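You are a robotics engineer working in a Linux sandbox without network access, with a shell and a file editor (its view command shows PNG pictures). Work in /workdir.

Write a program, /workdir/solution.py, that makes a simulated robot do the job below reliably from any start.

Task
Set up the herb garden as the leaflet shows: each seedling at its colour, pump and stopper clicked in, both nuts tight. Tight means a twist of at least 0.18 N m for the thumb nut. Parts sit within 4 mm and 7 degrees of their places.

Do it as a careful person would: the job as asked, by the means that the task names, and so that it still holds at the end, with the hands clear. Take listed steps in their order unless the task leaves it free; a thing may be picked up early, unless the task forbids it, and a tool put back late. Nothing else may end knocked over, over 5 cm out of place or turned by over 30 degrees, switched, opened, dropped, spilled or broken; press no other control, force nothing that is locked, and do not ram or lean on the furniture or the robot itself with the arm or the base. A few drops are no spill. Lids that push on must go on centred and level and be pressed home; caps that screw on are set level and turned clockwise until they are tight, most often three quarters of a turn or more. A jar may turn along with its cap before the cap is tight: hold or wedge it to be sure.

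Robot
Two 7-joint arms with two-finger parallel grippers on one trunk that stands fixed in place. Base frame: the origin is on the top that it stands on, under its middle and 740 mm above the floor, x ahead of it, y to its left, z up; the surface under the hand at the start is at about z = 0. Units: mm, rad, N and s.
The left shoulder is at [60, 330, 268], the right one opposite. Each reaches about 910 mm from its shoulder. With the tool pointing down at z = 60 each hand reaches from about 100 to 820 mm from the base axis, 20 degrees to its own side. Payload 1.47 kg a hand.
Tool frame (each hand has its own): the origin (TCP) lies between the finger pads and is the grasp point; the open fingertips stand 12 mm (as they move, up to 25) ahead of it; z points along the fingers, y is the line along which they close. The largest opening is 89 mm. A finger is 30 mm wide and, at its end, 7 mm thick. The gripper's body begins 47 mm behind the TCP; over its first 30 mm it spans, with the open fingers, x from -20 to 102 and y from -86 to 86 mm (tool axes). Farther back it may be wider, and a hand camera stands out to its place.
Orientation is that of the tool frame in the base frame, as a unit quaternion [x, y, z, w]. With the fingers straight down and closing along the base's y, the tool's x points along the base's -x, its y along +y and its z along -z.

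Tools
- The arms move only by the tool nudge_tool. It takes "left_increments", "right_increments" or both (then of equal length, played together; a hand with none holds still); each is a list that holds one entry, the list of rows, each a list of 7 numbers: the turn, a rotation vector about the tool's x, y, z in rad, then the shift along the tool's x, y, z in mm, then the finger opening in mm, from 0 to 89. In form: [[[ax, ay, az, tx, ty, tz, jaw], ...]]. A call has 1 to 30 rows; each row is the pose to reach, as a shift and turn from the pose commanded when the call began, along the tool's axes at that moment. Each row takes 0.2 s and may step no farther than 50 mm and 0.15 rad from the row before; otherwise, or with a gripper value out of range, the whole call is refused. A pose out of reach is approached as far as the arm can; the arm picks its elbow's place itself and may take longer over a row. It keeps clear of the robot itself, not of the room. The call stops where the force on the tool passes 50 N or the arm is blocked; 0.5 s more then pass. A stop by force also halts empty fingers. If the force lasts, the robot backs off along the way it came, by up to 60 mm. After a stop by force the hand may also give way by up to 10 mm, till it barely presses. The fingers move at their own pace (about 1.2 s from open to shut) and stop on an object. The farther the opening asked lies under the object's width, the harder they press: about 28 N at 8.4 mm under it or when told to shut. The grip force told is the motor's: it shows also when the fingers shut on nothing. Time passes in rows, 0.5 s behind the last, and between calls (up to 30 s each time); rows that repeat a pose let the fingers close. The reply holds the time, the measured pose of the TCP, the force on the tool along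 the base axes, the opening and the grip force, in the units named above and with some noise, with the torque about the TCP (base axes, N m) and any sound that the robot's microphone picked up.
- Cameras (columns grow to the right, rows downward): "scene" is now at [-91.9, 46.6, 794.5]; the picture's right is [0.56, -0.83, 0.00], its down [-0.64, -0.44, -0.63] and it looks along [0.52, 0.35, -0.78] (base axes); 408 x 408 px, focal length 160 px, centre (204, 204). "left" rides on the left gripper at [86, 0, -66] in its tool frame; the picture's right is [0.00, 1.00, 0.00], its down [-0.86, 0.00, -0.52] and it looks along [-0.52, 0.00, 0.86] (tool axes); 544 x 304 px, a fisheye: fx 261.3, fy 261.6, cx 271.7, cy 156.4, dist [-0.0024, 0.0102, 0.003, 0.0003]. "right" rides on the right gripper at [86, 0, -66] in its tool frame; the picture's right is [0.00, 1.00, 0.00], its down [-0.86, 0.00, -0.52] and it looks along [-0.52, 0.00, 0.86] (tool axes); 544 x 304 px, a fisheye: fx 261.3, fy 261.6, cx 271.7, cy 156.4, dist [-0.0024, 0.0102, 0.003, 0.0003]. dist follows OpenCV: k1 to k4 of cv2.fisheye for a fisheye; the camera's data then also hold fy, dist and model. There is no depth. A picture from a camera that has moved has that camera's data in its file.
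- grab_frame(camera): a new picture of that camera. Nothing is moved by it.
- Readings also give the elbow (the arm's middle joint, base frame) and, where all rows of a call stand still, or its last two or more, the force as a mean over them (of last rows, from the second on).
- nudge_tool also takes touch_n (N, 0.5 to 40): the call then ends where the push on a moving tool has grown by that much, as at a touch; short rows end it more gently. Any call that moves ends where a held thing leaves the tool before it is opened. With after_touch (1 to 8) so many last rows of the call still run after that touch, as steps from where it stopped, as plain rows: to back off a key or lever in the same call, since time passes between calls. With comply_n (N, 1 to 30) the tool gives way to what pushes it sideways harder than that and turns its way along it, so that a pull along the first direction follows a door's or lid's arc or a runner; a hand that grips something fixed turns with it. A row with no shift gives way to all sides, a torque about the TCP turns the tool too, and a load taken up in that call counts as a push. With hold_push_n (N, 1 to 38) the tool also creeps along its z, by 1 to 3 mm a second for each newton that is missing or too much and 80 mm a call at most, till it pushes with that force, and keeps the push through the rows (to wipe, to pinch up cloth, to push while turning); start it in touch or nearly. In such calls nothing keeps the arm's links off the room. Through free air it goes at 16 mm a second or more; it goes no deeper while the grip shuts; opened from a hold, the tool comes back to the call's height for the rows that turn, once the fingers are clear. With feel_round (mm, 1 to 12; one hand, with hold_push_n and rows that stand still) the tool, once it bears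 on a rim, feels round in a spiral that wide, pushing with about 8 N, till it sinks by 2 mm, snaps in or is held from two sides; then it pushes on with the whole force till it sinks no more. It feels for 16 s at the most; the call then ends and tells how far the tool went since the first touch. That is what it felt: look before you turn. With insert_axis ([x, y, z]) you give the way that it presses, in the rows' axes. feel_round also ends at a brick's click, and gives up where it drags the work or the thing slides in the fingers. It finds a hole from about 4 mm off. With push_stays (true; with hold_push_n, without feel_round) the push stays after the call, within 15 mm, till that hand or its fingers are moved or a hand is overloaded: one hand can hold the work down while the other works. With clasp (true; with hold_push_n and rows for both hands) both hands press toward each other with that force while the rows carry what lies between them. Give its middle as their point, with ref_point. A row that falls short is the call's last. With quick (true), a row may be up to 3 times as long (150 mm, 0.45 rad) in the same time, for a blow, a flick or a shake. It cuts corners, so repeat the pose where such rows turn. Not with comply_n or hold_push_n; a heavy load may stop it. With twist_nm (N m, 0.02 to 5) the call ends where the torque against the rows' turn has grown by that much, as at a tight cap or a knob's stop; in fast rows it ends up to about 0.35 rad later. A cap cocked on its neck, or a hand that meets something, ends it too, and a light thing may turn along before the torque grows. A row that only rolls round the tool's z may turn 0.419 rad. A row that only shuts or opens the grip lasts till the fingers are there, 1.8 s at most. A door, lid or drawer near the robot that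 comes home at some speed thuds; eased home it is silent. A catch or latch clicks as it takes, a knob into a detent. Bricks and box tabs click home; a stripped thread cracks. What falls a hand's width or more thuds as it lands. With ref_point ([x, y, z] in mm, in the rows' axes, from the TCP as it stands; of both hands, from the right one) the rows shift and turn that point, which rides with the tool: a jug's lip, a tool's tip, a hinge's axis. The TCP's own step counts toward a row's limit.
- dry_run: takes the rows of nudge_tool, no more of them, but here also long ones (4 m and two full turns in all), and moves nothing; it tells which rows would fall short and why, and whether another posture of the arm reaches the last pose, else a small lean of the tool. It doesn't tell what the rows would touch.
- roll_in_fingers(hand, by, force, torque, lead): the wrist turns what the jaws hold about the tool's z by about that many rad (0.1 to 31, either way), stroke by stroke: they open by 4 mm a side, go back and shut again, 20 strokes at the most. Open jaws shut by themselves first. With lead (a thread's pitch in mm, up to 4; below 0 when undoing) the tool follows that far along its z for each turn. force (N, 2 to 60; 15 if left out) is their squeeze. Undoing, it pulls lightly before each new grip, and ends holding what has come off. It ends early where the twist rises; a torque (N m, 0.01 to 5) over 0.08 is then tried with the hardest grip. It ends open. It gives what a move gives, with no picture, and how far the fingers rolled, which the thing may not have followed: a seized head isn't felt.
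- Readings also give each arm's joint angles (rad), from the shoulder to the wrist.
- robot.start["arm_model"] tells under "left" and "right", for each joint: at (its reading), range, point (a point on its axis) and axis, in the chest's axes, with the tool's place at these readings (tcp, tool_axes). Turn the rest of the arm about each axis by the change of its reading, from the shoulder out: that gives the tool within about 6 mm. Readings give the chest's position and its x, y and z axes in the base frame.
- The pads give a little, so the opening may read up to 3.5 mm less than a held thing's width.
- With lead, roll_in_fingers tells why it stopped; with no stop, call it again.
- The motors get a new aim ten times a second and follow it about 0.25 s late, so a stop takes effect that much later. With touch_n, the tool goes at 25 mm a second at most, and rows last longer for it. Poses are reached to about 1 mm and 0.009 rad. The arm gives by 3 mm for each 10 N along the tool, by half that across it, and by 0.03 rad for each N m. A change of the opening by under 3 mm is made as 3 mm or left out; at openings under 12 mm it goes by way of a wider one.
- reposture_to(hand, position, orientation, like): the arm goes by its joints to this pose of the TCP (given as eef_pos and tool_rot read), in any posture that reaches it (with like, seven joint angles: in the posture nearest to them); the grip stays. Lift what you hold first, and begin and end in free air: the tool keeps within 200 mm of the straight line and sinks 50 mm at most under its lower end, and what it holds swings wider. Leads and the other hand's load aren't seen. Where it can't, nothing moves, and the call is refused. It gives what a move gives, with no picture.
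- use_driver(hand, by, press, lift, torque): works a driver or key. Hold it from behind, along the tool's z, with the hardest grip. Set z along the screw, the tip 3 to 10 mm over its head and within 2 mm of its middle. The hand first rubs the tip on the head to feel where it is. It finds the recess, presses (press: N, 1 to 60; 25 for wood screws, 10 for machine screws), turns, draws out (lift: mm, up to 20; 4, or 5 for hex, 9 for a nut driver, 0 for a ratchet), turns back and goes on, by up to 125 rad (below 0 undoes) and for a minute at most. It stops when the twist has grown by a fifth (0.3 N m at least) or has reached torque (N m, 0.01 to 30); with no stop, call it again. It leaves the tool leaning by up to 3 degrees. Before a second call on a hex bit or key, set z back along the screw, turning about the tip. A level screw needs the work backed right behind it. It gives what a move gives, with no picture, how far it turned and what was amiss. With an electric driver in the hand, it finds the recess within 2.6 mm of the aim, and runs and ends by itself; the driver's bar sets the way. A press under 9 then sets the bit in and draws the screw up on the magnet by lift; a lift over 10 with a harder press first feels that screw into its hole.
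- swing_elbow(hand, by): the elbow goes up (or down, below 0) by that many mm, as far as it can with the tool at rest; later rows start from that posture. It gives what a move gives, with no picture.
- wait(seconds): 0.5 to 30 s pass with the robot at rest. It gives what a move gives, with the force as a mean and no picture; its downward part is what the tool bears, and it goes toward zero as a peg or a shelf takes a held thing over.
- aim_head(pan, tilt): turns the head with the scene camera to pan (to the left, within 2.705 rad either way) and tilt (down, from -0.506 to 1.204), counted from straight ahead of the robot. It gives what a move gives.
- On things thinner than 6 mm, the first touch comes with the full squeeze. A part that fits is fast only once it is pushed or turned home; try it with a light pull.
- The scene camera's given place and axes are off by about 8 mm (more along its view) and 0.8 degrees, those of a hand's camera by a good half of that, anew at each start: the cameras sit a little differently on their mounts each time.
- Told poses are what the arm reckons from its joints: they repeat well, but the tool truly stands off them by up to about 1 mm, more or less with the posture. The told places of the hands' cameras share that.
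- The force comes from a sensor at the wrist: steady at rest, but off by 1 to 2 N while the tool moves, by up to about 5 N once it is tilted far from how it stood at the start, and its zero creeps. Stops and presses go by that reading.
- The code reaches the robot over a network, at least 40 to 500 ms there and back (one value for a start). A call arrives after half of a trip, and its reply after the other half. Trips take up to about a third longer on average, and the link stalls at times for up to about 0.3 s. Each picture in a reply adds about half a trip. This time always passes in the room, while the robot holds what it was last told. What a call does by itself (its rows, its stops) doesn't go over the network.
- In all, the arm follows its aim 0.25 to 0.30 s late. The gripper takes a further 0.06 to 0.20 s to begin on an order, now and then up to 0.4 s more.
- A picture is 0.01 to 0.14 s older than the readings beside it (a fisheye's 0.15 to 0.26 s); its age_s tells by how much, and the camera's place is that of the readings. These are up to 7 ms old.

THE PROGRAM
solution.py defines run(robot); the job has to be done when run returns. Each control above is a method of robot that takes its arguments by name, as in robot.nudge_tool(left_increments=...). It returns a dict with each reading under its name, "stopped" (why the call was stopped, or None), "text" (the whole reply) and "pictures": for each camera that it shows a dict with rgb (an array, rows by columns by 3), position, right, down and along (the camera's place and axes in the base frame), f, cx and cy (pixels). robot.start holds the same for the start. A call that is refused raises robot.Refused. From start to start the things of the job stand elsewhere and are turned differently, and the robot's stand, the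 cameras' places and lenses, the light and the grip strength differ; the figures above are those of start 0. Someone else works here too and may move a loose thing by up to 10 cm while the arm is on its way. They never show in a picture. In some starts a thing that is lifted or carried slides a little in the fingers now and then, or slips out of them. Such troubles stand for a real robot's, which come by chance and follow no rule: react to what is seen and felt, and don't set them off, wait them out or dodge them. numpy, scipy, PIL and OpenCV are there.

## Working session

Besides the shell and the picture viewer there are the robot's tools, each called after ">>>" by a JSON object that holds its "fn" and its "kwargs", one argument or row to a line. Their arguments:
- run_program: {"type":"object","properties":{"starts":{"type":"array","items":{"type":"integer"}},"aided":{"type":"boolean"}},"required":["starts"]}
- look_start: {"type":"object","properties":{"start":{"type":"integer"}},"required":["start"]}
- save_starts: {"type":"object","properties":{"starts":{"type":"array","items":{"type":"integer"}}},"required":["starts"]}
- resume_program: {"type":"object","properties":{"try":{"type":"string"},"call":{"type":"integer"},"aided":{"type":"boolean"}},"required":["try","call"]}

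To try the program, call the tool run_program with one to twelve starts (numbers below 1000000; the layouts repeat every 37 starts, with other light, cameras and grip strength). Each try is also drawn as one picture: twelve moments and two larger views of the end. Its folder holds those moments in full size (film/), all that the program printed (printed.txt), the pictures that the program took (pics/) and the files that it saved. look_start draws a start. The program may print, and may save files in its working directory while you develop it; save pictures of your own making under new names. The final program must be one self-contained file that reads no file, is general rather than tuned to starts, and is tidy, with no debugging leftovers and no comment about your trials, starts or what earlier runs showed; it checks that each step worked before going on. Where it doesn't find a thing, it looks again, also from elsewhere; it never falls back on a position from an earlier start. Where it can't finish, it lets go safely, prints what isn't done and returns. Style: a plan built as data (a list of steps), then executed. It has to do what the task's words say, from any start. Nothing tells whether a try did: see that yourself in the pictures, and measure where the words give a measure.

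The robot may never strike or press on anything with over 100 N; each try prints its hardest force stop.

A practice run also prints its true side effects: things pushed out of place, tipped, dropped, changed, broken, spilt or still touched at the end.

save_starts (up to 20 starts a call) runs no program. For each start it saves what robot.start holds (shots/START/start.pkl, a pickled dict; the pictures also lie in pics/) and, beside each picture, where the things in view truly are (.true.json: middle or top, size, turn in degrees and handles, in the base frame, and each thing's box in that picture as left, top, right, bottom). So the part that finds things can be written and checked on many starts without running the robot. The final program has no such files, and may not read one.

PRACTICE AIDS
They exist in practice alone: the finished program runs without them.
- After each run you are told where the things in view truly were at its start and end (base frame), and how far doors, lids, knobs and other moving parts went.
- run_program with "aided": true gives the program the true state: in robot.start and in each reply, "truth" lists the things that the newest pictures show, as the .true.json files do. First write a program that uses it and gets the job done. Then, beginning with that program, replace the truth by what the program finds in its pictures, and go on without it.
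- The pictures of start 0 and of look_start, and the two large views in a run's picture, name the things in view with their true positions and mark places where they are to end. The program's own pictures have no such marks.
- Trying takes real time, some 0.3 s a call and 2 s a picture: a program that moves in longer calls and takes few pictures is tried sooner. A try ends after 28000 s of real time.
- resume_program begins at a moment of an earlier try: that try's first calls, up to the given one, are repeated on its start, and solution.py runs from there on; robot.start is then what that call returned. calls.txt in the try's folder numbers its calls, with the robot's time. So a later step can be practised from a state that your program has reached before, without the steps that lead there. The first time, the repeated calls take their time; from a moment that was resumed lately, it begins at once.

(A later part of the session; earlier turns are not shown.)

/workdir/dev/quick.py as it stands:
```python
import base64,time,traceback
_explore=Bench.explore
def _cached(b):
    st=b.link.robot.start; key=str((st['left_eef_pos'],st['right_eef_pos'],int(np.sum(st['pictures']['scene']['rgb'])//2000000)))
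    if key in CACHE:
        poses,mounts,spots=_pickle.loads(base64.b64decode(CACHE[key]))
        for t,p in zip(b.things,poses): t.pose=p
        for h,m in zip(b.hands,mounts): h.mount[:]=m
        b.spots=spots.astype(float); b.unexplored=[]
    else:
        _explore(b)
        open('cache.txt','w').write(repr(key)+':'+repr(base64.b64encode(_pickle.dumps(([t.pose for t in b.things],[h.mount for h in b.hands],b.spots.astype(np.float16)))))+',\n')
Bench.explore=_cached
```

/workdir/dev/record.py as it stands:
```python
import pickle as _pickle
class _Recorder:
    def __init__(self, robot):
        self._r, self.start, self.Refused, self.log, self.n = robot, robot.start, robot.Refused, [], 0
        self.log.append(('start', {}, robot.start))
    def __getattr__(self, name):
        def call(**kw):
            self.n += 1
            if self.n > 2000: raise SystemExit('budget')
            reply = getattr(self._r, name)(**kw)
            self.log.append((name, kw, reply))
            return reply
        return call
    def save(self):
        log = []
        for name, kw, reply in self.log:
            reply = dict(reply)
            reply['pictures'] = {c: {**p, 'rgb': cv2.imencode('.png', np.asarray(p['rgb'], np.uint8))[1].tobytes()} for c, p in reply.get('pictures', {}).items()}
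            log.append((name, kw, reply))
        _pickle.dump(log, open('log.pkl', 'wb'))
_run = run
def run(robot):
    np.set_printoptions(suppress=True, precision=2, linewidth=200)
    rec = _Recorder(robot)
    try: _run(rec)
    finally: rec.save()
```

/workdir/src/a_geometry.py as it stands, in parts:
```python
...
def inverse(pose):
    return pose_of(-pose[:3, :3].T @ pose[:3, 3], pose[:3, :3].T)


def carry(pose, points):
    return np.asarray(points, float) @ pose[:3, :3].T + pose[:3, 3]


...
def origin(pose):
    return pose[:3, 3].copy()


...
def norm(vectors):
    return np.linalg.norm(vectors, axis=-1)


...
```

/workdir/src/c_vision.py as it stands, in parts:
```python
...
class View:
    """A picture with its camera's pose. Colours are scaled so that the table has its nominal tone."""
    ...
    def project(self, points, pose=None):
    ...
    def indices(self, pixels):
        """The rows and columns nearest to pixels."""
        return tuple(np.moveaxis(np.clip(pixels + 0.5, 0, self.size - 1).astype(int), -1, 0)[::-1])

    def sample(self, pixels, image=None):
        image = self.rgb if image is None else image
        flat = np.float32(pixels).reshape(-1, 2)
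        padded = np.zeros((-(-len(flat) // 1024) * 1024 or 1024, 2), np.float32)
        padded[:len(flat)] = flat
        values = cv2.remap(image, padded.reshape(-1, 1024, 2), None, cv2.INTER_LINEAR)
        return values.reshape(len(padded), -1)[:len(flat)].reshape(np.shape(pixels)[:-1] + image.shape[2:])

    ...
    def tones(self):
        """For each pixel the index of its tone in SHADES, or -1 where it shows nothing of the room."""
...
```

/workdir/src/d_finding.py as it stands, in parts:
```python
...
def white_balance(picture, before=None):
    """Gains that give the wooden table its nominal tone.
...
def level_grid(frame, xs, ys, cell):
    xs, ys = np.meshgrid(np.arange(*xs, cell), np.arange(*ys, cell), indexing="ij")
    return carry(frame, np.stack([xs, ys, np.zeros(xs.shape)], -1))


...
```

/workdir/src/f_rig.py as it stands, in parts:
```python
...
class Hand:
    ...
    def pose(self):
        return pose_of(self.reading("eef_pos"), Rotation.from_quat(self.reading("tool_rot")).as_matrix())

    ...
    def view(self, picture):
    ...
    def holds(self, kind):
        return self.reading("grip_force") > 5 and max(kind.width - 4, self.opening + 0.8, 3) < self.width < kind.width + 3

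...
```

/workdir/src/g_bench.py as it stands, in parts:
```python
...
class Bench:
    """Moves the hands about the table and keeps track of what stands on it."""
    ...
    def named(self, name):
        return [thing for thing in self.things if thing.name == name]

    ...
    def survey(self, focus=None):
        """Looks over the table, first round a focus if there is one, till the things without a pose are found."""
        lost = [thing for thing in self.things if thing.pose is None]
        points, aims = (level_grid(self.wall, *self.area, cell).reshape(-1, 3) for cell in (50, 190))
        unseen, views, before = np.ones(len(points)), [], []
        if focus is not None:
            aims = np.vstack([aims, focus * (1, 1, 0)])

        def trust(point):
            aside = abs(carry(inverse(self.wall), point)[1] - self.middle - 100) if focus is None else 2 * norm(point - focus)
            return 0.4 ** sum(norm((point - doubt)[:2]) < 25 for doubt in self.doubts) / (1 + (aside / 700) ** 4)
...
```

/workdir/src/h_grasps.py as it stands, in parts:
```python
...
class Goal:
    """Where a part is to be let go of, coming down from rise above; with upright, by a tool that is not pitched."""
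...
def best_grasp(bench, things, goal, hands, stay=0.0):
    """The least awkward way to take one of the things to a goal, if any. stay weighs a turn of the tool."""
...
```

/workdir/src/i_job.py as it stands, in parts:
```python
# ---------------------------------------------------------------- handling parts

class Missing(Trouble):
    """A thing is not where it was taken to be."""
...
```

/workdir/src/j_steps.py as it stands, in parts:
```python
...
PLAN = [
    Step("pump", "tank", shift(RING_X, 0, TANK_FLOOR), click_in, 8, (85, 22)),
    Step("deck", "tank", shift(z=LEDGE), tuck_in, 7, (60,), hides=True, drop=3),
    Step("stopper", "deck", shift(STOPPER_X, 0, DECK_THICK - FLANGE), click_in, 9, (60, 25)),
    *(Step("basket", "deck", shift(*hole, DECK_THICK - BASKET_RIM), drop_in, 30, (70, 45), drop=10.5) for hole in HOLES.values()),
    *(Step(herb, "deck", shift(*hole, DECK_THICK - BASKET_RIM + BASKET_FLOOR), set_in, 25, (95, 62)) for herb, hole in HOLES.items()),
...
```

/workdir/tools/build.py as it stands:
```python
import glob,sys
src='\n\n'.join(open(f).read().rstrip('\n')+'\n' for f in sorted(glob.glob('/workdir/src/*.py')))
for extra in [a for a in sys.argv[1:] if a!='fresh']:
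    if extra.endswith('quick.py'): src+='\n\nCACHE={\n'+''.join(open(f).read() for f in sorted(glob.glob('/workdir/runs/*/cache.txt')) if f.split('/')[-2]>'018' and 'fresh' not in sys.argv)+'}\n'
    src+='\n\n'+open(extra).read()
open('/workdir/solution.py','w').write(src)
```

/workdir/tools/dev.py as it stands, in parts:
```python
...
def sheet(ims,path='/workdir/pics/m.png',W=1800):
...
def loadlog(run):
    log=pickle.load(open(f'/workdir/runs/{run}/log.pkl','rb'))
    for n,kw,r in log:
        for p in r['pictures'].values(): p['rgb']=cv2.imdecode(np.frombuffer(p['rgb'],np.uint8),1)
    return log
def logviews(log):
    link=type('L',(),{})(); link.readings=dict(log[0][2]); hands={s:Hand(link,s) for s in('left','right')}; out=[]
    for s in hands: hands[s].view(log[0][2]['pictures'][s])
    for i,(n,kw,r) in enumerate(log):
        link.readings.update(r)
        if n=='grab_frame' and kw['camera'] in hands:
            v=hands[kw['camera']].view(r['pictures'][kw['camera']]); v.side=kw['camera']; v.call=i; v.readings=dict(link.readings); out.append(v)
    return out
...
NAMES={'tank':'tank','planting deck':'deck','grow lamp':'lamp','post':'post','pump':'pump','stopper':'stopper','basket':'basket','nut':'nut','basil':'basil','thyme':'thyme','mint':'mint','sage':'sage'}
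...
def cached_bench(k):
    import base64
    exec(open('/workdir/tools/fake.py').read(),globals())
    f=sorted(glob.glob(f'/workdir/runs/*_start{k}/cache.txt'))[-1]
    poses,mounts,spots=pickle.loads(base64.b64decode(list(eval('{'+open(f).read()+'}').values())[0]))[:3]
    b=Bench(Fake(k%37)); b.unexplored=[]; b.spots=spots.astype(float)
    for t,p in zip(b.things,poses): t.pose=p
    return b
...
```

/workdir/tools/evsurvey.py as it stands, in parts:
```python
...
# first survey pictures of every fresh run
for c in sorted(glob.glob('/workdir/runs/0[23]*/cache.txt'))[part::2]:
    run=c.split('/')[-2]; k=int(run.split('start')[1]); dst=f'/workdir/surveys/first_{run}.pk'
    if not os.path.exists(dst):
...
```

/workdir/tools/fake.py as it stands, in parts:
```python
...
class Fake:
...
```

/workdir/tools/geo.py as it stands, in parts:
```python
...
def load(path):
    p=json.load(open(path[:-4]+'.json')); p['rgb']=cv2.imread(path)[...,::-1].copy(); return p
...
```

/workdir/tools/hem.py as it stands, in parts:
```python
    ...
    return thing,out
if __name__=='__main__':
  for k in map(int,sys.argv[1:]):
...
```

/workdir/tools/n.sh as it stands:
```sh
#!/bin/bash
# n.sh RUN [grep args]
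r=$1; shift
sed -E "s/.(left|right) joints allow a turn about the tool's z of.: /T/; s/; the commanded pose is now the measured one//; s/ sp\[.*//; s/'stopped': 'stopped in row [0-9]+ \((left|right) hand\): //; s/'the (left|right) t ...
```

```bash
cd /workdir; python3 - <<'E'
import sys; sys.path.insert(0,'/workdir/tools'); from sub import sub
sub('g_bench.py','''        lost = [thing for thing in self.things if thing.pose is None]''','''        lost = [thing for thing in self.things if thing.pose is None or self.unexplored]''')
sub('i_job.py','''handling parts

class''','''handling parts

class''')
E
cat > /tmp/a.py <<'E'
exec(open('/workdir/tools/dev.py').read())
for k in range(37):
    if k==35: continue
    b=cached_bench(k); used=set()
    for s in PLAN[:-3]:
        t=[t for t in b.named(s.part) if t.base is None][0]; t.base=b.named(s.base)[0]; t.pose=t.base.pose@s.seat
    s=PLAN[-3]; r=[]
    for rise in(60,90):
        g=best_grasp(b,b.named('lamp'),Goal(b.named('tank')[0].pose@s.seat,rise),b.hands); r.append(g and round(float(g.cost),1))
    print(k,r,end='; ')
E
timeout 500 python3 /tmp/a.py
```

```text
0 [0.5, 0.5]; 1 [0.7, 0.7]; 2 [0.4, 0.4]; 3 [0.0, 0.0]; 4 [0.8, 0.8]; 5 [0.0, 0.0]; 6 [0.0, 0.0]; 7 [0.0, 0.0]; 8 [0.0, 0.0]; 9 [3.0, 3.0]; 10 [0.0, 0.0]; 11 [1.3, 1.3]; 12 [1.0, 1.0]; 13 [0.6, 0.6]; 14 [0.5, 0.5]; 15 [3.7, 3.7]; 16 [0.7, 0.7]; 17 [1.7, 1.7]; 18 [0.0, 0.0]; 19 [0.5, 0.5]; 20 [1.3, 1.3]; 21 [0.0, 0.0]; 22 [0.6, 0.6]; 23 [4.3, 4.3]; 24 [0.8, 0.8]; 25 [0.6, 0.6]; 26 [0.7, 0.7]; 27 [1.2, 1.2]; 28 [0.9, 0.9]; 29 [0.7, 0.7]; 30 [0.0, 0.0]; 31 [0.0, 0.2]; 32 [1.1, 1.1]; 33 [0.1, 0.1]; 34 [0.4, 0.4]; 36 [0.4, 0.4]; 
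```

```bash
cd /workdir; python3 tools/build.py dev/notes.py dev/quick.py dev/record.py fresh; python3 -m py_compile solution.py; df -h /workdir | tail -1; du -sh runs
```

```text
/dev/vda        252G  5.8G   76G   8% /
3.9G	runs
```

>>> {"fn": "run_program", "kwargs": {
  "starts": [35,41,80,45,46,50],
  "aided": true
}}

```text
start 35: the program ran to its end; ended at 1638 s after 682 calls; force stops 0; side effects: none; picture: runs/033_start35/film.png
truly, at the start (base frame, mm): herb garden tank middle [193.0, 579.0, 35.0], turned 27.0 degrees; planting deck middle [174.0, 829.0, 24.0], turned -173.0 degrees; net basket middle [133.0, 229.0, 26.0], turned -9.0 degrees; basil seedling middle [306.0, 9.0, 43.0], turned 74.0 degrees; net basket middle [210.0, 378.0, 26.0], turned -124.0 degrees; thyme seedling middle [113.0, 154.0, 43.0], turned 87.0 degrees; net basket middle [593.0, 315.0, 26.0], turned 127.0 degrees; mint seedling middle [406.0, 145.0, 47.0], turned -90.0 degrees; net basket middle [496.0, 135.0, 26.0], turned -61.0 degrees; sage seedling middle [341.0, 65.0, 43.0], turned -84.0 degrees; lamp post middle [385.0, 1018.0, 115.0], turned -127.0 degrees; grow lamp middle [463.0, 580.0, 22.0], turned -90.0 degrees; water pump middle [238.0, 288.0, 17.0], turned 65.0 degrees; thumb nut middle [402.0, 370.0, 10.0], turned -100.0 degrees; thumb nut middle [461.0, 217.0, 10.0], turned 109.0 degrees; filler stopper middle [395.0, 317.0, 13.0], turned -158.0 degrees
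truly, at the end (base frame, mm): herb garden tank middle [197.0, 577.0, 35.0], turned 27.0 degrees; planting deck middle [197.0, 578.0, 72.0], turned 27.0 degrees; net basket middle [264.0, 614.0, 52.0], turned 45.0 degrees; basil seedling middle [109.0, 535.0, 72.0], turned -159.0 degrees; net basket middle [212.0, 588.0, 52.0], turned -59.0 degrees; thyme seedling middle [160.0, 561.0, 72.0], turned -129.0 degrees; net basket middle [161.0, 561.0, 52.0], turned -104.0 degrees; mint seedling middle [213.0, 588.0, 72.0], turned 8.0 degrees; net basket middle [109.0, 535.0, 52.0], turned 8.0 degrees; sage seedling middle [264.0, 614.0, 72.0], turned 104.0 degrees; lamp post middle [343.0, 652.0, 115.0], turned 116.0 degrees; lamp post middle [51.0, 504.0, 115.0], turned 26.0 degrees; grow lamp middle [197.0, 578.0, 204.0], turned -153.0 degrees; thumb nut middle [51.0, 504.0, 219.0], turned -21.0 degrees; thumb nut middle [343.0, 652.0, 219.0], turned 23.0 degrees; filler stopper middle [306.0, 633.0, 70.0], turned -153.0 degrees

start 41: the program ran to its end; ended at 1730 s after 711 calls; force stops 0; side effects: none; picture: runs/033_start41/film.png
truly, at the start (base frame, mm): herb garden tank middle [202.0, 543.0, 35.0], turned 13.0 degrees; planting deck middle [463.0, 775.0, 26.0], turned 0.0 degrees; net basket middle [612.0, 151.0, 26.0], turned 2.0 degrees; basil seedling middle [524.0, 101.0, 43.0], turned -52.0 degrees; net basket middle [330.0, 174.0, 26.0], turned 142.0 degrees; thyme seedling middle [142.0, 82.0, 43.0], turned -152.0 degrees; net basket middle [356.0, 319.0, 26.0], turned 135.0 degrees; mint seedling middle [412.0, 45.0, 47.0], turned -90.0 degrees; net basket middle [536.0, 173.0, 26.0], turned 47.0 degrees; sage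 seedling middle [304.0, 46.0, 47.0], turned -90.0 degrees; lamp post middle [265.0, 892.0, 115.0], turned -95.0 degrees; lamp post middle [328.0, 886.0, 115.0], turned -95.0 degrees; grow lamp middle [444.0, 444.0, 22.0], turned -96.0 degrees; water pump middle [243.0, 137.0, 17.0], turned -4.0 degrees; thumb nut middle [396.0, 194.0, 10.0], turned -9.0 degrees; thumb nut middle [461.0, 169.0, 10.0], turned 173.0 degrees
truly, at the end (base frame, mm): herb garden tank middle [200.0, 540.0, 35.0], turned 14.0 degrees; planting deck middle [200.0, 540.0, 72.0], turned 14.0 degrees; net basket middle [216.0, 548.0, 52.0], turned 136.0 degrees; basil seedling middle [104.0, 519.0, 72.0], turned 52.0 degrees; net basket middle [104.0, 519.0, 52.0], turned -112.0 degrees; thyme seedling middle [159.0, 532.0, 72.0], turned -3.0 degrees; net basket middle [159.0, 533.0, 52.0], turned -138.0 degrees; mint seedling middle [217.0, 548.0, 72.0], turned 28.0 degrees; net basket middle [272.0, 561.0, 52.0], turned -76.0 degrees; sage seedling middle [273.0, 560.0, 72.0], turned -137.0 degrees; lamp post middle [359.0, 581.0, 115.0], turned -77.0 degrees; lamp post middle [41.0, 501.0, 115.0], turned 12.0 degrees; grow lamp middle [201.0, 540.0, 204.0], turned -166.0 degrees; thumb nut middle [359.0, 581.0, 219.0], turned 121.0 degrees; filler stopper middle [318.0, 570.0, 70.0], turned 14.0 degrees
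Trying again: the deck does not go in
Trying again: the deck does not go in
Trying again: the lamp does not go in

start 80: the program ran to its end; ended at 2011 s after 764 calls; force stops 0; side effects: none; picture: runs/033_start80/film.png
truly, at the start (base frame, mm): herb garden tank middle [272.0, -234.0, 35.0], turned -53.0 degrees; planting deck middle [216.0, 80.0, 26.0], turned 46.0 degrees; net basket middle [470.0, -474.0, 26.0], turned 144.0 degrees; basil seedling middle [776.0, -487.0, 43.0], turned -115.0 degrees; net basket middle [487.0, -577.0, 26.0], turned -95.0 degrees; thyme seedling middle [636.0, -502.0, 47.0], turned -45.0 degrees; net basket middle [670.0, -574.0, 26.0], turned -162.0 degrees; mint seedling middle [847.0, -376.0, 43.0], turned -109.0 degrees; net basket middle [576.0, -352.0, 26.0], turned -71.0 degrees; sage seedling middle [674.0, -464.0, 47.0], turned -45.0 degrees; lamp post middle [138.0, 146.0, 115.0], turned -49.0 degrees; lamp post middle [186.0, 188.0, 115.0], turned -49.0 degrees; grow lamp middle [486.0, -71.0, 22.0], turned -47.0 degrees; water pump middle [519.0, -387.0, 17.0], turned 130.0 degrees; thumb nut middle [636.0, -288.0, 10.0], turned -104.0 degrees; thumb nut middle [673.0, -230.0, 10.0], turned 63.0 degrees
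truly, at the end (base frame, mm): herb garden tank middle [272.0, -238.0, 35.0], turned -53.0 degrees; planting deck middle [273.0, -238.0, 72.0], turned -53.0 degrees; net basket middle [252.0, -205.0, 52.0], turned -177.0 degrees; basil seedling middle [217.0, -159.0, 72.0], turned 103.0 degrees; net basket middle [216.0, -159.0, 52.0], turned -11.0 degrees; thyme seedling middle [252.0, -205.0, 72.0], turned -22.0 degrees; net basket middle [286.0, -252.0, 52.0], turned -125.0 degrees; mint seedling middle [286.0, -252.0, 72.0], turned 161.0 degrees; net basket middle [320.0, -298.0, 52.0], turned 53.0 degrees; sage seedling middle [319.0, -298.0, 72.0], turned -7.0 degrees; lamp post middle [173.0, -106.0, 115.0], turned -145.0 degrees; lamp post middle [370.0, -369.0, 115.0], turned 35.0 degrees; grow lamp middle [271.0, -239.0, 204.0], turned -53.0 degrees; thumb nut middle [173.0, -106.0, 219.0], turned -38.0 degrees; thumb nut middle [370.0, -369.0, 219.0], turned 29.0 degrees; filler stopper middle [346.0, -336.0, 70.0], turned 126.0 degrees
Trying again: stopped in row 4 (right hand): the held thing left the tool; the commanded pose is now the measured one

start 45: the program ran to its end; ended at 2331 s after 1034 calls; force stops 0; side effects: none; picture: runs/033_start45/film.png
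truly, at the start (base frame, mm): herb garden tank middle [251.0, 241.0, 35.0], turned -79.0 degrees; planting deck middle [341.0, 501.0, 26.0], turned -1.0 degrees; net basket middle [134.0, 12.0, 26.0], turned 104.0 degrees; basil seedling middle [352.0, -205.0, 47.0], turned -90.0 degrees; net basket middle [350.0, -82.0, 26.0], turned -74.0 degrees; thyme seedling middle [287.0, -121.0, 43.0], turned 84.0 degrees; net basket middle [437.0, -39.0, 26.0], turned 131.0 degrees; mint seedling middle [546.0, -239.0, 43.0], turned 105.0 degrees; net basket middle [167.0, -157.0, 26.0], turned 53.0 degrees; sage seedling middle [298.0, -205.0, 47.0], turned -90.0 degrees; lamp post middle [236.0, 653.0, 115.0], turned -115.0 degrees; lamp post middle [294.0, 626.0, 115.0], turned -115.0 degrees; grow lamp middle [412.0, 190.0, 22.0], turned -93.0 degrees; water pump middle [193.0, -79.0, 17.0], turned -24.0 degrees; thumb nut middle [341.0, 3.0, 10.0], turned -59.0 degrees; thumb nut middle [583.0, -114.0, 10.0], turned -25.0 degrees
truly, at the end (base frame, mm): herb garden tank middle [248.0, 241.0, 35.0], turned -78.0 degrees; planting deck middle [249.0, 240.0, 72.0], turned -79.0 degrees; net basket middle [243.0, 279.0, 52.0], turned 28.0 degrees; basil seedling middle [233.0, 338.0, 72.0], turned -65.0 degrees; net basket middle [254.0, 223.0, 52.0], turned 72.0 degrees; thyme seedling middle [243.0, 279.0, 72.0], turned 152.0 degrees; net basket middle [232.0, 337.0, 52.0], turned 169.0 degrees; mint seedling middle [255.0, 222.0, 72.0], turned 85.0 degrees; net basket middle [266.0, 166.0, 52.0], turned -116.0 degrees; sage seedling middle [265.0, 166.0, 72.0], turned -49.0 degrees; lamp post middle [282.0, 81.0, 115.0], turned -170.0 degrees; lamp post middle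 [215.0, 401.0, 115.0], turned -79.0 degrees; grow lamp middle [248.0, 240.0, 204.0], turned -79.0 degrees; thumb nut middle [215.0, 401.0, 219.0], turned 76.0 degrees; thumb nut middle [282.0, 81.0, 219.0], turned 0.0 degrees; filler stopper middle [273.0, 121.0, 70.0], turned 101.0 degrees
Trying again: stopped in row 10 (left hand): the held thing left the tool; the commanded pose is now the measured one
Trying again: the thyme is not where it was
Trying again: stopped (right hand): the held thing left the tool; the commanded pose is now the measured one
Trying again: the right hand has no clear way to [247. 242. 312.]

start 46: the program ran to its end; ended at 1772 s after 791 calls; force stops 0; side effects: none; picture: runs/033_start46/film.png
truly, at the start (base frame, mm): herb garden tank middle [251.0, 400.0, 35.0], turned -87.0 degrees; planting deck middle [304.0, 677.0, 26.0], turned 174.0 degrees; net basket middle [412.0, -104.0, 26.0], turned -66.0 degrees; basil seedling middle [338.0, -43.0, 43.0], turned 8.0 degrees; net basket middle [-21.0, 132.0, 26.0], turned 162.0 degrees; thyme seedling middle [81.0, -82.0, 43.0], turned -110.0 degrees; net basket middle [96.0, 210.0, 26.0], turned 155.0 degrees; mint seedling middle [334.0, 88.0, 43.0], turned -116.0 degrees; net basket middle [462.0, 37.0, 26.0], turned -151.0 degrees; sage seedling middle [245.0, -72.0, 43.0], turned -16.0 degrees; lamp post middle [215.0, 820.0, 115.0], turned -64.0 degrees; lamp post middle [273.0, 849.0, 115.0], turned -64.0 degrees; grow lamp middle [368.0, 400.0, 22.0], turned -89.0 degrees; water pump middle [214.0, 125.0, 17.0], turned 27.0 degrees; thumb nut middle [336.0, 177.0, 10.0], turned -174.0 degrees; thumb nut middle [400.0, 153.0, 10.0], turned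 84.0 degrees
truly, at the end (base frame, mm): herb garden tank middle [254.0, 399.0, 35.0], turned -87.0 degrees; planting deck middle [255.0, 399.0, 72.0], turned -87.0 degrees; basil seedling middle [252.0, 496.0, 72.0], turned 116.0 degrees; thyme seedling middle [255.0, 439.0, 72.0], turned -11.0 degrees; net basket middle [260.0, 324.0, 52.0], turned -79.0 degrees; mint seedling middle [258.0, 380.0, 72.0], turned -53.0 degrees; sage seedling middle [261.0, 325.0, 72.0], turned -89.0 degrees; lamp post middle [263.0, 236.0, 115.0], turned -88.0 degrees; grow lamp middle [256.0, 398.0, 204.0], turned -87.0 degrees; thumb nut middle [263.0, 236.0, 219.0], turned -118.0 degrees; thumb nut middle [246.0, 563.0, 219.0], turned 73.0 degrees
Trying again: stopped in row 8 (left hand): the held thing left the tool; the commanded pose is now the measured one
Trying again: the post does not go in

start 50: the program ran to its end; ended at 1935 s after 694 calls; force stops 3, the hardest at 86 N; side effects: filter sediment tipped; filter sediment was pushed out of place; picture: runs/033_start50/film.png
truly, at the start (base frame, mm): herb garden tank middle [198.0, 595.0, 35.0], turned -157.0 degrees; planting deck middle [247.0, 838.0, 26.0], turned -13.0 degrees; net basket middle [334.0, 400.0, 26.0], turned 118.0 degrees; basil seedling middle [477.0, 99.0, 43.0], turned 163.0 degrees; net basket middle [97.0, 198.0, 26.0], turned -57.0 degrees; thyme seedling middle [209.0, 33.0, 43.0], turned 77.0 degrees; net basket middle [431.0, 280.0, 26.0], turned 146.0 degrees; mint seedling middle [396.0, 50.0, 43.0], turned 168.0 degrees; net basket middle [159.0, 402.0, 26.0], turned 40.0 degrees; sage seedling middle [300.0, 14.0, 43.0], turned 24.0 degrees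; grow lamp middle [447.0, 543.0, 22.0], turned -90.0 degrees; water pump middle [189.0, 294.0, 17.0], turned 25.0 degrees; thumb nut middle [345.0, 303.0, 10.0], turned -10.0 degrees; thumb nut middle [474.0, 188.0, 10.0], turned -28.0 degrees; filler stopper middle [315.0, 255.0, 13.0], turned 102.0 degrees; seedling holder middle [325.0, 145.0, 12.0], turned -90.0 degrees
truly, at the end (base frame, mm): herb garden tank middle [192.0, 595.0, 35.0], turned -157.0 degrees; planting deck middle [192.0, 594.0, 72.0], turned -157.0 degrees; net basket middle [283.0, 630.0, 52.0], turned 154.0 degrees; basil seedling middle [284.0, 630.0, 72.0], turned 35.0 degrees; net basket middle [178.0, 585.0, 52.0], turned 83.0 degrees; thyme seedling middle [231.0, 608.0, 72.0], turned -21.0 degrees; net basket middle [230.0, 608.0, 52.0], turned -70.0 degrees; mint seedling middle [178.0, 585.0, 72.0], turned -50.0 degrees; net basket middle [122.0, 562.0, 52.0], turned -7.0 degrees; sage seedling middle [121.0, 561.0, 72.0], turned 134.0 degrees; lamp post middle [343.0, 658.0, 115.0], turned 21.0 degrees; lamp post middle [41.0, 530.0, 115.0], turned 111.0 degrees; grow lamp middle [194.0, 594.0, 204.0], turned -157.0 degrees; thumb nut middle [41.0, 530.0, 219.0], turned 135.0 degrees; thumb nut middle [343.0, 658.0, 219.0], turned 30.0 degrees; filler stopper middle [80.0, 546.0, 70.0], turned -157.0 degrees
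Trying again: the pump is not where it was
Trying again: stopped (right hand): the force on the tool passed its limit at 86 N (the readings are from after the stop); the commanded pose is now the measured one
Trying again: stopped in row 2 (right hand): the force on the tool passed its limit at 71 N (the readings are from after the stop); the commanded pose is now the measured one
Trying again: stopped in row 2 (right hand): the force on the tool passed its limit at 50 N (the readings are from after the stop); the commanded pose is now the measured one
```

```bash
cd /workdir; tools/n.sh 033_start50 | grep -n -B8 -A6 TROUBLE | cut -c1-200 | head -90
```

```text
1- 112   266 STEP pump
2- 112   266 pick pump left c5.0 pitch 130 at [208.9 301.1 16.8]
3- 128   328 locate pump q0.90 n120 [0.0 1.5 0.3][-0.2 0.0 -0.0] at [208.0 302.3 16.8] T[1.9 1.2 0.2]t90
4- 128   328 locate basket q0.93 n206 [-1.2 0.1 0.0] at [157.8 401.0 0.0] T[1.2 1.0 0.5]t0
5- 128   328 locate basket q0.85 n146 [-1.7 0.9 0.0] at [95.9 197.8 0.0] T[1.1 0.2 0.5]t0
6- 130   334 locate pump q0.02 n142 [0.0 -4.8 -1.8][4.3 0.0 0.0] at [211.6 298.7 16.8] T[-39.5 -36.6 0.2]t90
7: 130   334 TROUBLE the pump is not where it was
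8- 139   350 locate pump q0.90 n67 [0.0 -0.0 0.2][-0.9 0.0 -0.0] at [167.6 266.5 16.8] T[0.9 0.5 0.2]t90
9- 139   350 pick pump right c18.6 pitch 50 at [167.6 266.5 16.8]
10: 154   409 TROUBLE stopped (right hand): the force on the tool passed its limit at 86 N (the readings are from after the stop)
11- 154   409 pick pump right c18.6 pitch 50 at [167.6 266.5 16.8]
12: 156   440 TROUBLE stopped in row 2 (right hand): the force on the tool passed its limit at 71 N (the readings are from after the stop)
13- 156   440 pick pump right c18.6 pitch 50 at [167.6 266.5 16.8]
14: 158   470 TROUBLE stopped in row 2 (right hand): the force on the tool passed its limit at 50 N (the readings are from after the stop)
15- 158   470 pick pump right c18.6 pitch 50 at [167.6 266.5 16.8]
16- 164   507 locate pump q0.80 n79 [0.0 -1.5 -0.8][2.3 0.0 0.0] at [169.2 266.0 16.8] T[-1.3 1.7 0.2]t90
17- 164   507 locate basket q0.73 n254 [3.6 0.2 0.0] at [99.5 198.1 0.0] T[-2.5 -0.1 0.5]t0
18- 166   511 locate pump q0.76 n82 [0.0 0.2 0.1][-0.5 0.0 -0.0] at [168.9 266.1 16.8] T[-1.0 1.5 0.2]t90
19- 169   519 gripped right p[154.5 243.8 36.1] F[1.3 0.2 -1.5] M[0.14 0.08 0.14] w34.0 g25.5 off[0.5 -0.0 1.7] 
20- 180   545 lowered right p[204.1 179.4 41.0] F[-0.6 0.6 -0.2] M[-0.05 -0.02 0.06] w34.0 g25.3 off[-0.9 0.3 11.9] 
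```

View /workdir/runs/033_start50/film.png

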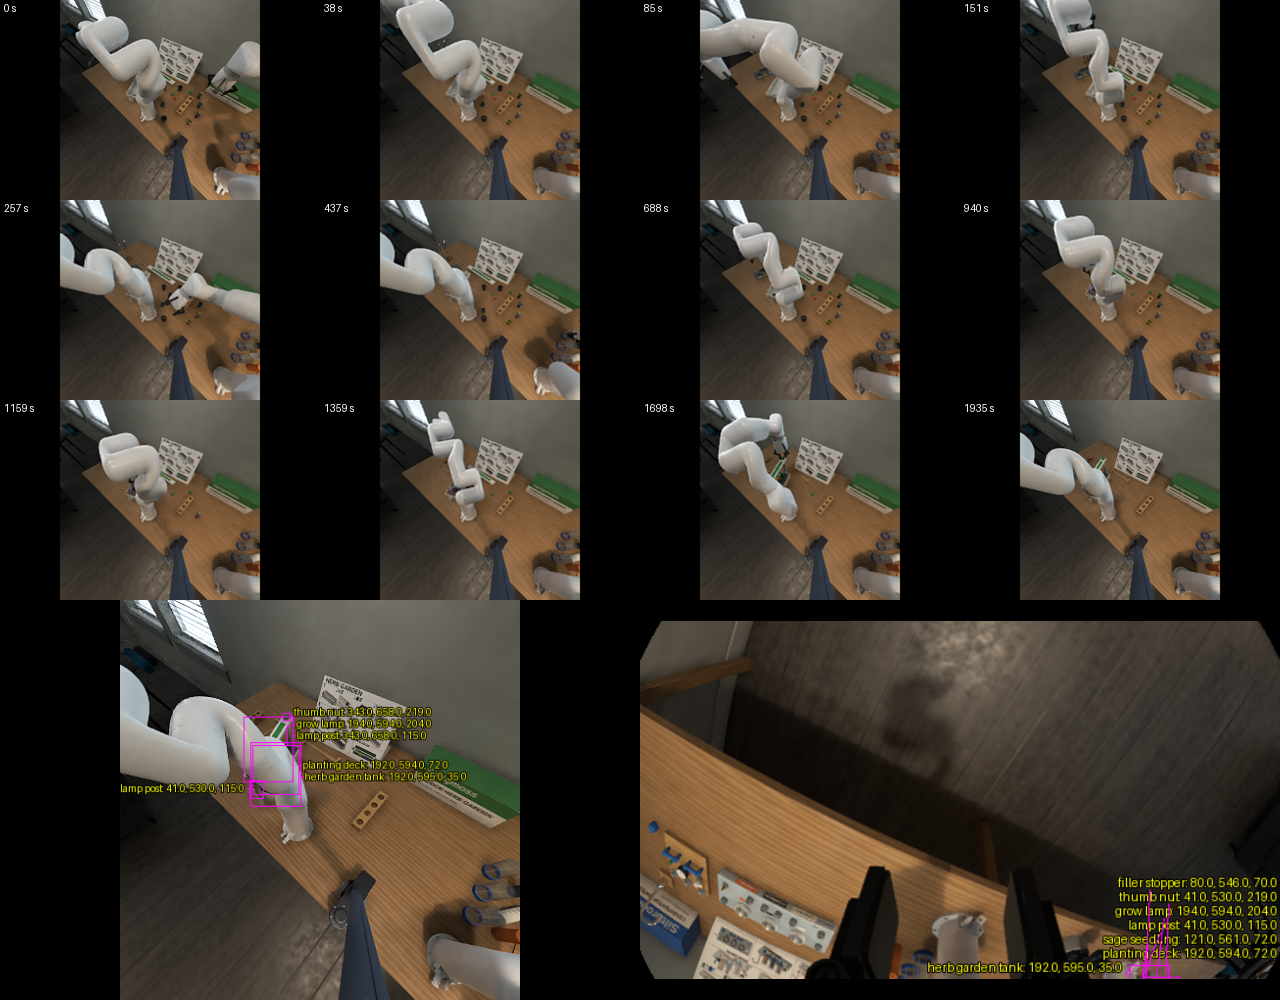

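```bash
cd /workdir; cat > /tmp/a.py <<'E'
exec(open('/workdir/tools/dev.py').read())
log=pickle.load(open('/workdir/runs/033_start50/log.pkl','rb'))
for i in range(139,166):
    n,kw,r=log[i]
    s=kw.get('hand') or ('left' if 'left_increments' in kw else 'right')
    print(i,n,s,r['time_s'],r[s+'_eef_pos'],np.round(r[s+'_joint angles'],2),'to',np.round(kw.get('position',[])),np.round(kw.get('like',[]),2),(r['stopped'] or '')[:40])
import collections
N=collections.Counter()
for _,_,r in log:
    for t in r.get('truth',[]): N[t['name'],tuple(np.round(t['centre'],-1)),tuple(t.get('foot_top_z',()))]+=1
print([k for k in N if not any(a in k[0] for a in list(NAMES)+['stopper'])])
E
python3 /tmp/a.py
```

```text
Traceback (most recent call last):
  File "/tmp/a.py", line 6, in <module>
    print(i,n,s,r['time_s'],r[s+'_eef_pos'],np.round(r[s+'_joint angles'],2),'to',np.round(kw.get('position',[])),np.round(kw.get('like',[]),2),(r['stopped'] or '')[:40])
                ~^^^^^^^^^^
KeyError: 'time_s'
```

```bash
cd /workdir; sed -i "s/^    n,kw,r=log\[i\]/    n,kw,r=log[i]\n    if 'time_s' not in r or n=='grab_frame': print(i,n); continue/" /tmp/a.py; python3 /tmp/a.py
```

```text
139 grab_frame
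140 nudge_tool right 377.9 [-408.2, -600.6, 409.7] [-2.54  0.3  -0.11  1.13  0.03  1.71 -0.02] to [] [] 
141 reposture_to left 379.3 [233.7, 194.0, 210.2] [ 0.67 -0.94  0.    2.81 -0.    1.27  0.32] to [233. 194. 210.] [ 0.66 -0.94  0.    2.81 -0.    1.27  0.32] 
142 reposture_to left 381.4 [277.8, 364.3, 209.9] [-0.16 -0.94  0.    2.81  0.    1.27  0.24] to [277. 364. 210.] [-0.16 -0.94  0.    2.81 -0.    1.27  0.24] 
143 reposture_to left 383.4 [183.1, 512.9, 210.1] [-0.96 -0.94 -0.02  2.8  -0.01  1.28  0.18] to [183. 512. 210.] [-0.98 -0.94  0.    2.81 -0.    1.27  0.16] 
144 reposture_to left 385.5 [10.9, 544.9, 210.2] [-1.78 -0.94 -0.01  2.81 -0.01  1.28  0.09] to [ 10. 544. 210.] [-1.8  -0.94  0.    2.81 -0.    1.27  0.08] 
145 reposture_to left 387.5 [-130.3, 439.9, 210.3] [-2.56 -0.94 -0.05  2.81 -0.04  1.28  0.04] to [-131.  440.  210.] [-2.62 -0.94  0.    2.81 -0.    1.27 -0.  ] 
146 reposture_to left 389.6 [-269.0, 520.3, 366.0] [-2.59 -0.32 -0.02  1.97 -0.01  1.49  0.01] to [-269.  520.  366.] [-2.62 -0.32  0.    1.97  0.    1.49 -0.  ] 
147 reposture_to left 391.7 [-407.8, 599.5, 410.4] [-2.55  0.3  -0.09  1.13  0.03  1.71 -0.02] to [-408.  600.  410.] [-2.62  0.3   0.    1.14  0.    1.71 -0.  ] 
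148 nudge_tool left 393.2 [-407.9, 600.6, 409.8] [-2.55  0.3  -0.09  1.14  0.02  1.7  -0.02] to [] [] 
149 reposture_to right 399.6 [-346.0, -553.1, 272.0] [-2.48 -0.04 -0.16  1.96  0.01  1.22 -0.01] to [-346. -553.  272.] [-2.59 -0.05 -0.05  1.97  0.02  1.22 -0.02] 
150 reposture_to right 401.7 [-204.1, -472.7, 110.2] [-2.58 -0.39 -0.06  2.8  -0.04  0.73  0.01] to [-204. -473.  110.] [-2.65 -0.39  0.    2.8   0.    0.74 -0.02] 
151 reposture_to right 403.7 [-20.3, -618.9, 109.6] [-1.8  -0.39 -0.04  2.8  -0.03  0.73 -0.12] to [ -21. -619.  110.] [-1.84 -0.39  0.    2.8   0.    0.74 -0.15] 
152 reposture_to right 405.9 [212.2, -588.2, 109.7] [-1.04 -0.39  0.    2.8  -0.    0.73 -0.28] to [ 212. -588.  110.] [-1.04 -0.39  0.    2.8   0.    0.74 -0.29] 
153 reposture_to right 407.9 [352.7, -400.4, 110.6] [-0.23 -0.39 -0.    2.8  -0.01  0.73 -0.42] to [ 352. -400.  110.] [-0.23 -0.39  0.    2.8   0.    0.74 -0.42] 
154 reposture_to right 409.4 [365.5, -342.1, 113.9] [-0.03 -0.39 -0.    2.79 -0.02  0.73 -0.44] to [ 312. -168.  110.] [ 0.57 -0.39  0.    2.8   0.    0.74 -0.56] stopped (right hand): the force on the t
155 nudge_tool right 437.1 [365.5, -342.1, 113.9] [-0.03 -0.39 -0.    2.79 -0.02  0.73 -0.44] to [] [] 
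156 nudge_tool right 440.2 [365.7, -342.3, 118.2] [-0.03 -0.39 -0.01  2.77 -0.01  0.76 -0.43] to [] [] stopped in row 2 (right hand): the force
157 nudge_tool right 466.7 [365.7, -342.2, 118.2] [-0.03 -0.39 -0.01  2.77 -0.01  0.76 -0.43] to [] [] 
158 nudge_tool right 469.8 [365.5, -341.7, 121.7] [-0.03 -0.4  -0.    2.76 -0.01  0.78 -0.42] to [] [] stopped in row 2 (right hand): the force
159 nudge_tool right 497.5 [365.4, -341.4, 121.3] [-0.03 -0.4  -0.    2.76 -0.01  0.78 -0.43] to [] [] 
160 nudge_tool right 500.7 [365.6, -342.3, 167.0] [-0.03 -0.49 -0.01  2.69 -0.01  0.95 -0.43] to [] [] 
161 reposture_to right 502.9 [474.6, -73.1, 178.3] [ 0.62 -0.06  0.05  2.4  -0.91  0.58 -0.56] to [475. -74. 179.] [ 0.67 -0.06 -0.    2.4  -0.92  0.58 -0.56] 
162 reposture_to right 505.1 [151.5, 245.2, 91.9] [ 1.34  0.38  0.04  2.1  -1.82  0.22 -0.71] to [152. 245.  92.] [ 1.37  0.38  0.    2.1  -1.82  0.21 -0.69] 
163 nudge_tool right 506.7 [152.6, 244.5, 91.8] [ 1.33  0.38  0.04  2.1  -1.82  0.22 -0.7 ] to [] [] 
164 grab_frame
165 nudge_tool right 510.8 [154.5, 243.4, 98.1] [ 1.31  0.36  0.04  2.1  -1.9   0.18 -0.67] to [] [] 
[('seedling holder', (np.float64(320.0), np.float64(140.0), np.float64(10.0)), (0.0, 24.0)), ('mineral cartridge', (np.float64(230.0), np.float64(-430.0), np.float64(50.0)), (0.0, 96.0)), ('sediment cartridge', (np.float64(320.0), np.float64(-430.0), np.float64(50.0)), (0.0, 96.0)), ('deck rest', (np.float64(350.0), np.float64(870.0), np.float64(10.0)), (0.0, 14.0)), ('lamp rest', (np.float64(450.0), np.float64(540.0), np.float64(10.0)), (0.0, 14.0)), ('leaflet', (np.float64(610.0), np.float64(480.0), np.float64(130.0)), (0.0, 265.0)), ('herb garden carton', (np.float64(660.0), np.float64(-100.0), np.float64(80.0)), (0.0, 150.0)), ('seedling holder', (np.float64(330.0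), np.float64(140.0), np.float64(10.0)), (0.0, 24.0))]
```

```bash
cd /workdir; cat > /tmp/a.py <<'E'
exec(open('/workdir/tools/dev.py').read()); import collections
own=list(NAMES)+['stopper','seedling holder','deck rest','lamp rest','herb garden','post']
H=collections.defaultdict(set)
for k in range(37):
    T={}
    for f in glob.glob(f'/workdir/shots/{k}/pics/*.true.json'):
        j=json.load(open(f))
        for t in (j if isinstance(j,list) else j.get('things',[])): T[t['name'],tuple(t['centre'])]=t
    F=[t for t in T.values() if not any(a in t['name'] for a in own)]
    for t in F: H[t['name']].add((tuple(t.get('foot_top_z',())),tuple(t.get('size',()))))
    print(k,[(t['name'][:9],*map(int,t['centre'][:2])) for t in F if 'leaflet'!=t['name']][:5])
for n in H: print(n,list(H[n])[:2])
E
python3 /tmp/a.py
```

```text
0 []
1 []
2 []
3 []
4 []
5 []
6 []
7 []
8 []
9 []
10 []
11 []
12 []
13 []
14 []
15 []
16 []
17 []
18 []
19 []
20 []
21 []
22 []
23 []
24 []
25 []
26 []
27 []
28 []
29 []
30 []
31 []
32 []
33 []
34 []
35 []
36 []
```

```bash
cd /workdir; cat > tools/ortho.py <<'E'
exec(open('/workdir/tools/dev.py').read()); exec(open('/workdir/tools/fake.py').read()); import base64
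def firstviews(run,n=9):
    dst=f'/workdir/surveys/first_{run}.pk'
    if not os.path.exists(dst):
        log=pickle.load(open(f'/workdir/runs/{run}/log.pkl','rb')); idx=[i for i,l in enumerate(log) if l[0]=='grab_frame']
        pickle.dump(log[:idx[8]+1],open(dst,'wb'))
    log=pickle.load(open(dst,'rb'))
    for _,kw,r in log:
        for p in r['pictures'].values(): p['rgb']=cv2.imdecode(np.frombuffer(p['rgb'],np.uint8),1)
    k=int(run.split('start')[1]); f=Fake(k%37); f.start=log[0][2]; b=Bench(f)
    poses,mounts,spots=pickle.loads(base64.b64decode(list(eval('{'+open(f'/workdir/runs/{run}/cache.txt').read()+'}').values())[0]))[:3]
    for t,p in zip(b.things,poses): t.pose=p
    b.spots=spots.astype(float); b.unexplored=[]
    return b,logviews(log)[:n],log
RUNS={}
for c in sorted(glob.glob('/workdir/runs/0[23]*/cache.txt')):
    run=c.split('/')[-2]
    if os.path.exists(f'/workdir/runs/{run}/log.pkl'): RUNS[int(run.split('start')[1])%37]=run
if __name__=='__main__':
    ims=[]
    for k in map(int,sys.argv[1:]):
        if k not in RUNS: continue
        b,V,log=firstviews(RUNS[k]); p=log[0][2]['pictures']
        V+=[b.hands[i].view(p[s]) for i,s in enumerate(('left','right'))]+[View(p['scene'],gains=white_balance(p['scene']))]
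        G=level_grid(b.wall,(-900,0),(b.middle-1400,b.middle+950),4.0); acc=0; W=1e-9
        for v in V:
            px=v.project(G); w=(v.holds(px)*(v.tones[v.indices(px)]>=0)*(450/norm(G-origin(v.pose)))**8)[...,None]; acc=acc+w*v.sample(px); W=W+w
        im=np.ascontiguousarray((255*(np.clip(acc/W,0,255)/255)**.75).astype(np.uint8)[::-1,::-1,::-1])
        for t in b.things:
            q=carry(inverse(b.wall),t.middle); cv2.circle(im,(int((b.middle+950-q[1])/4),int(-q[0]/4)),2,(0,255,255),-1)
        for h in b.hands:
            q=carry(inverse(b.wall),h.arm.base); cv2.circle(im,(int((b.middle+950-q[1])/4),int(-q[0]/4)),15,(0,0,255),1)
        cv2.putText(im,str(k),(5,20),0,.7,(255,255,255),2); ims.append(im)
    sheet(ims)
E
python3 tools/ortho.py 0 1 2 6 8 9 11 13 17 18 21 23 25 29 33 34 36 4
```

```text
(no output)
```

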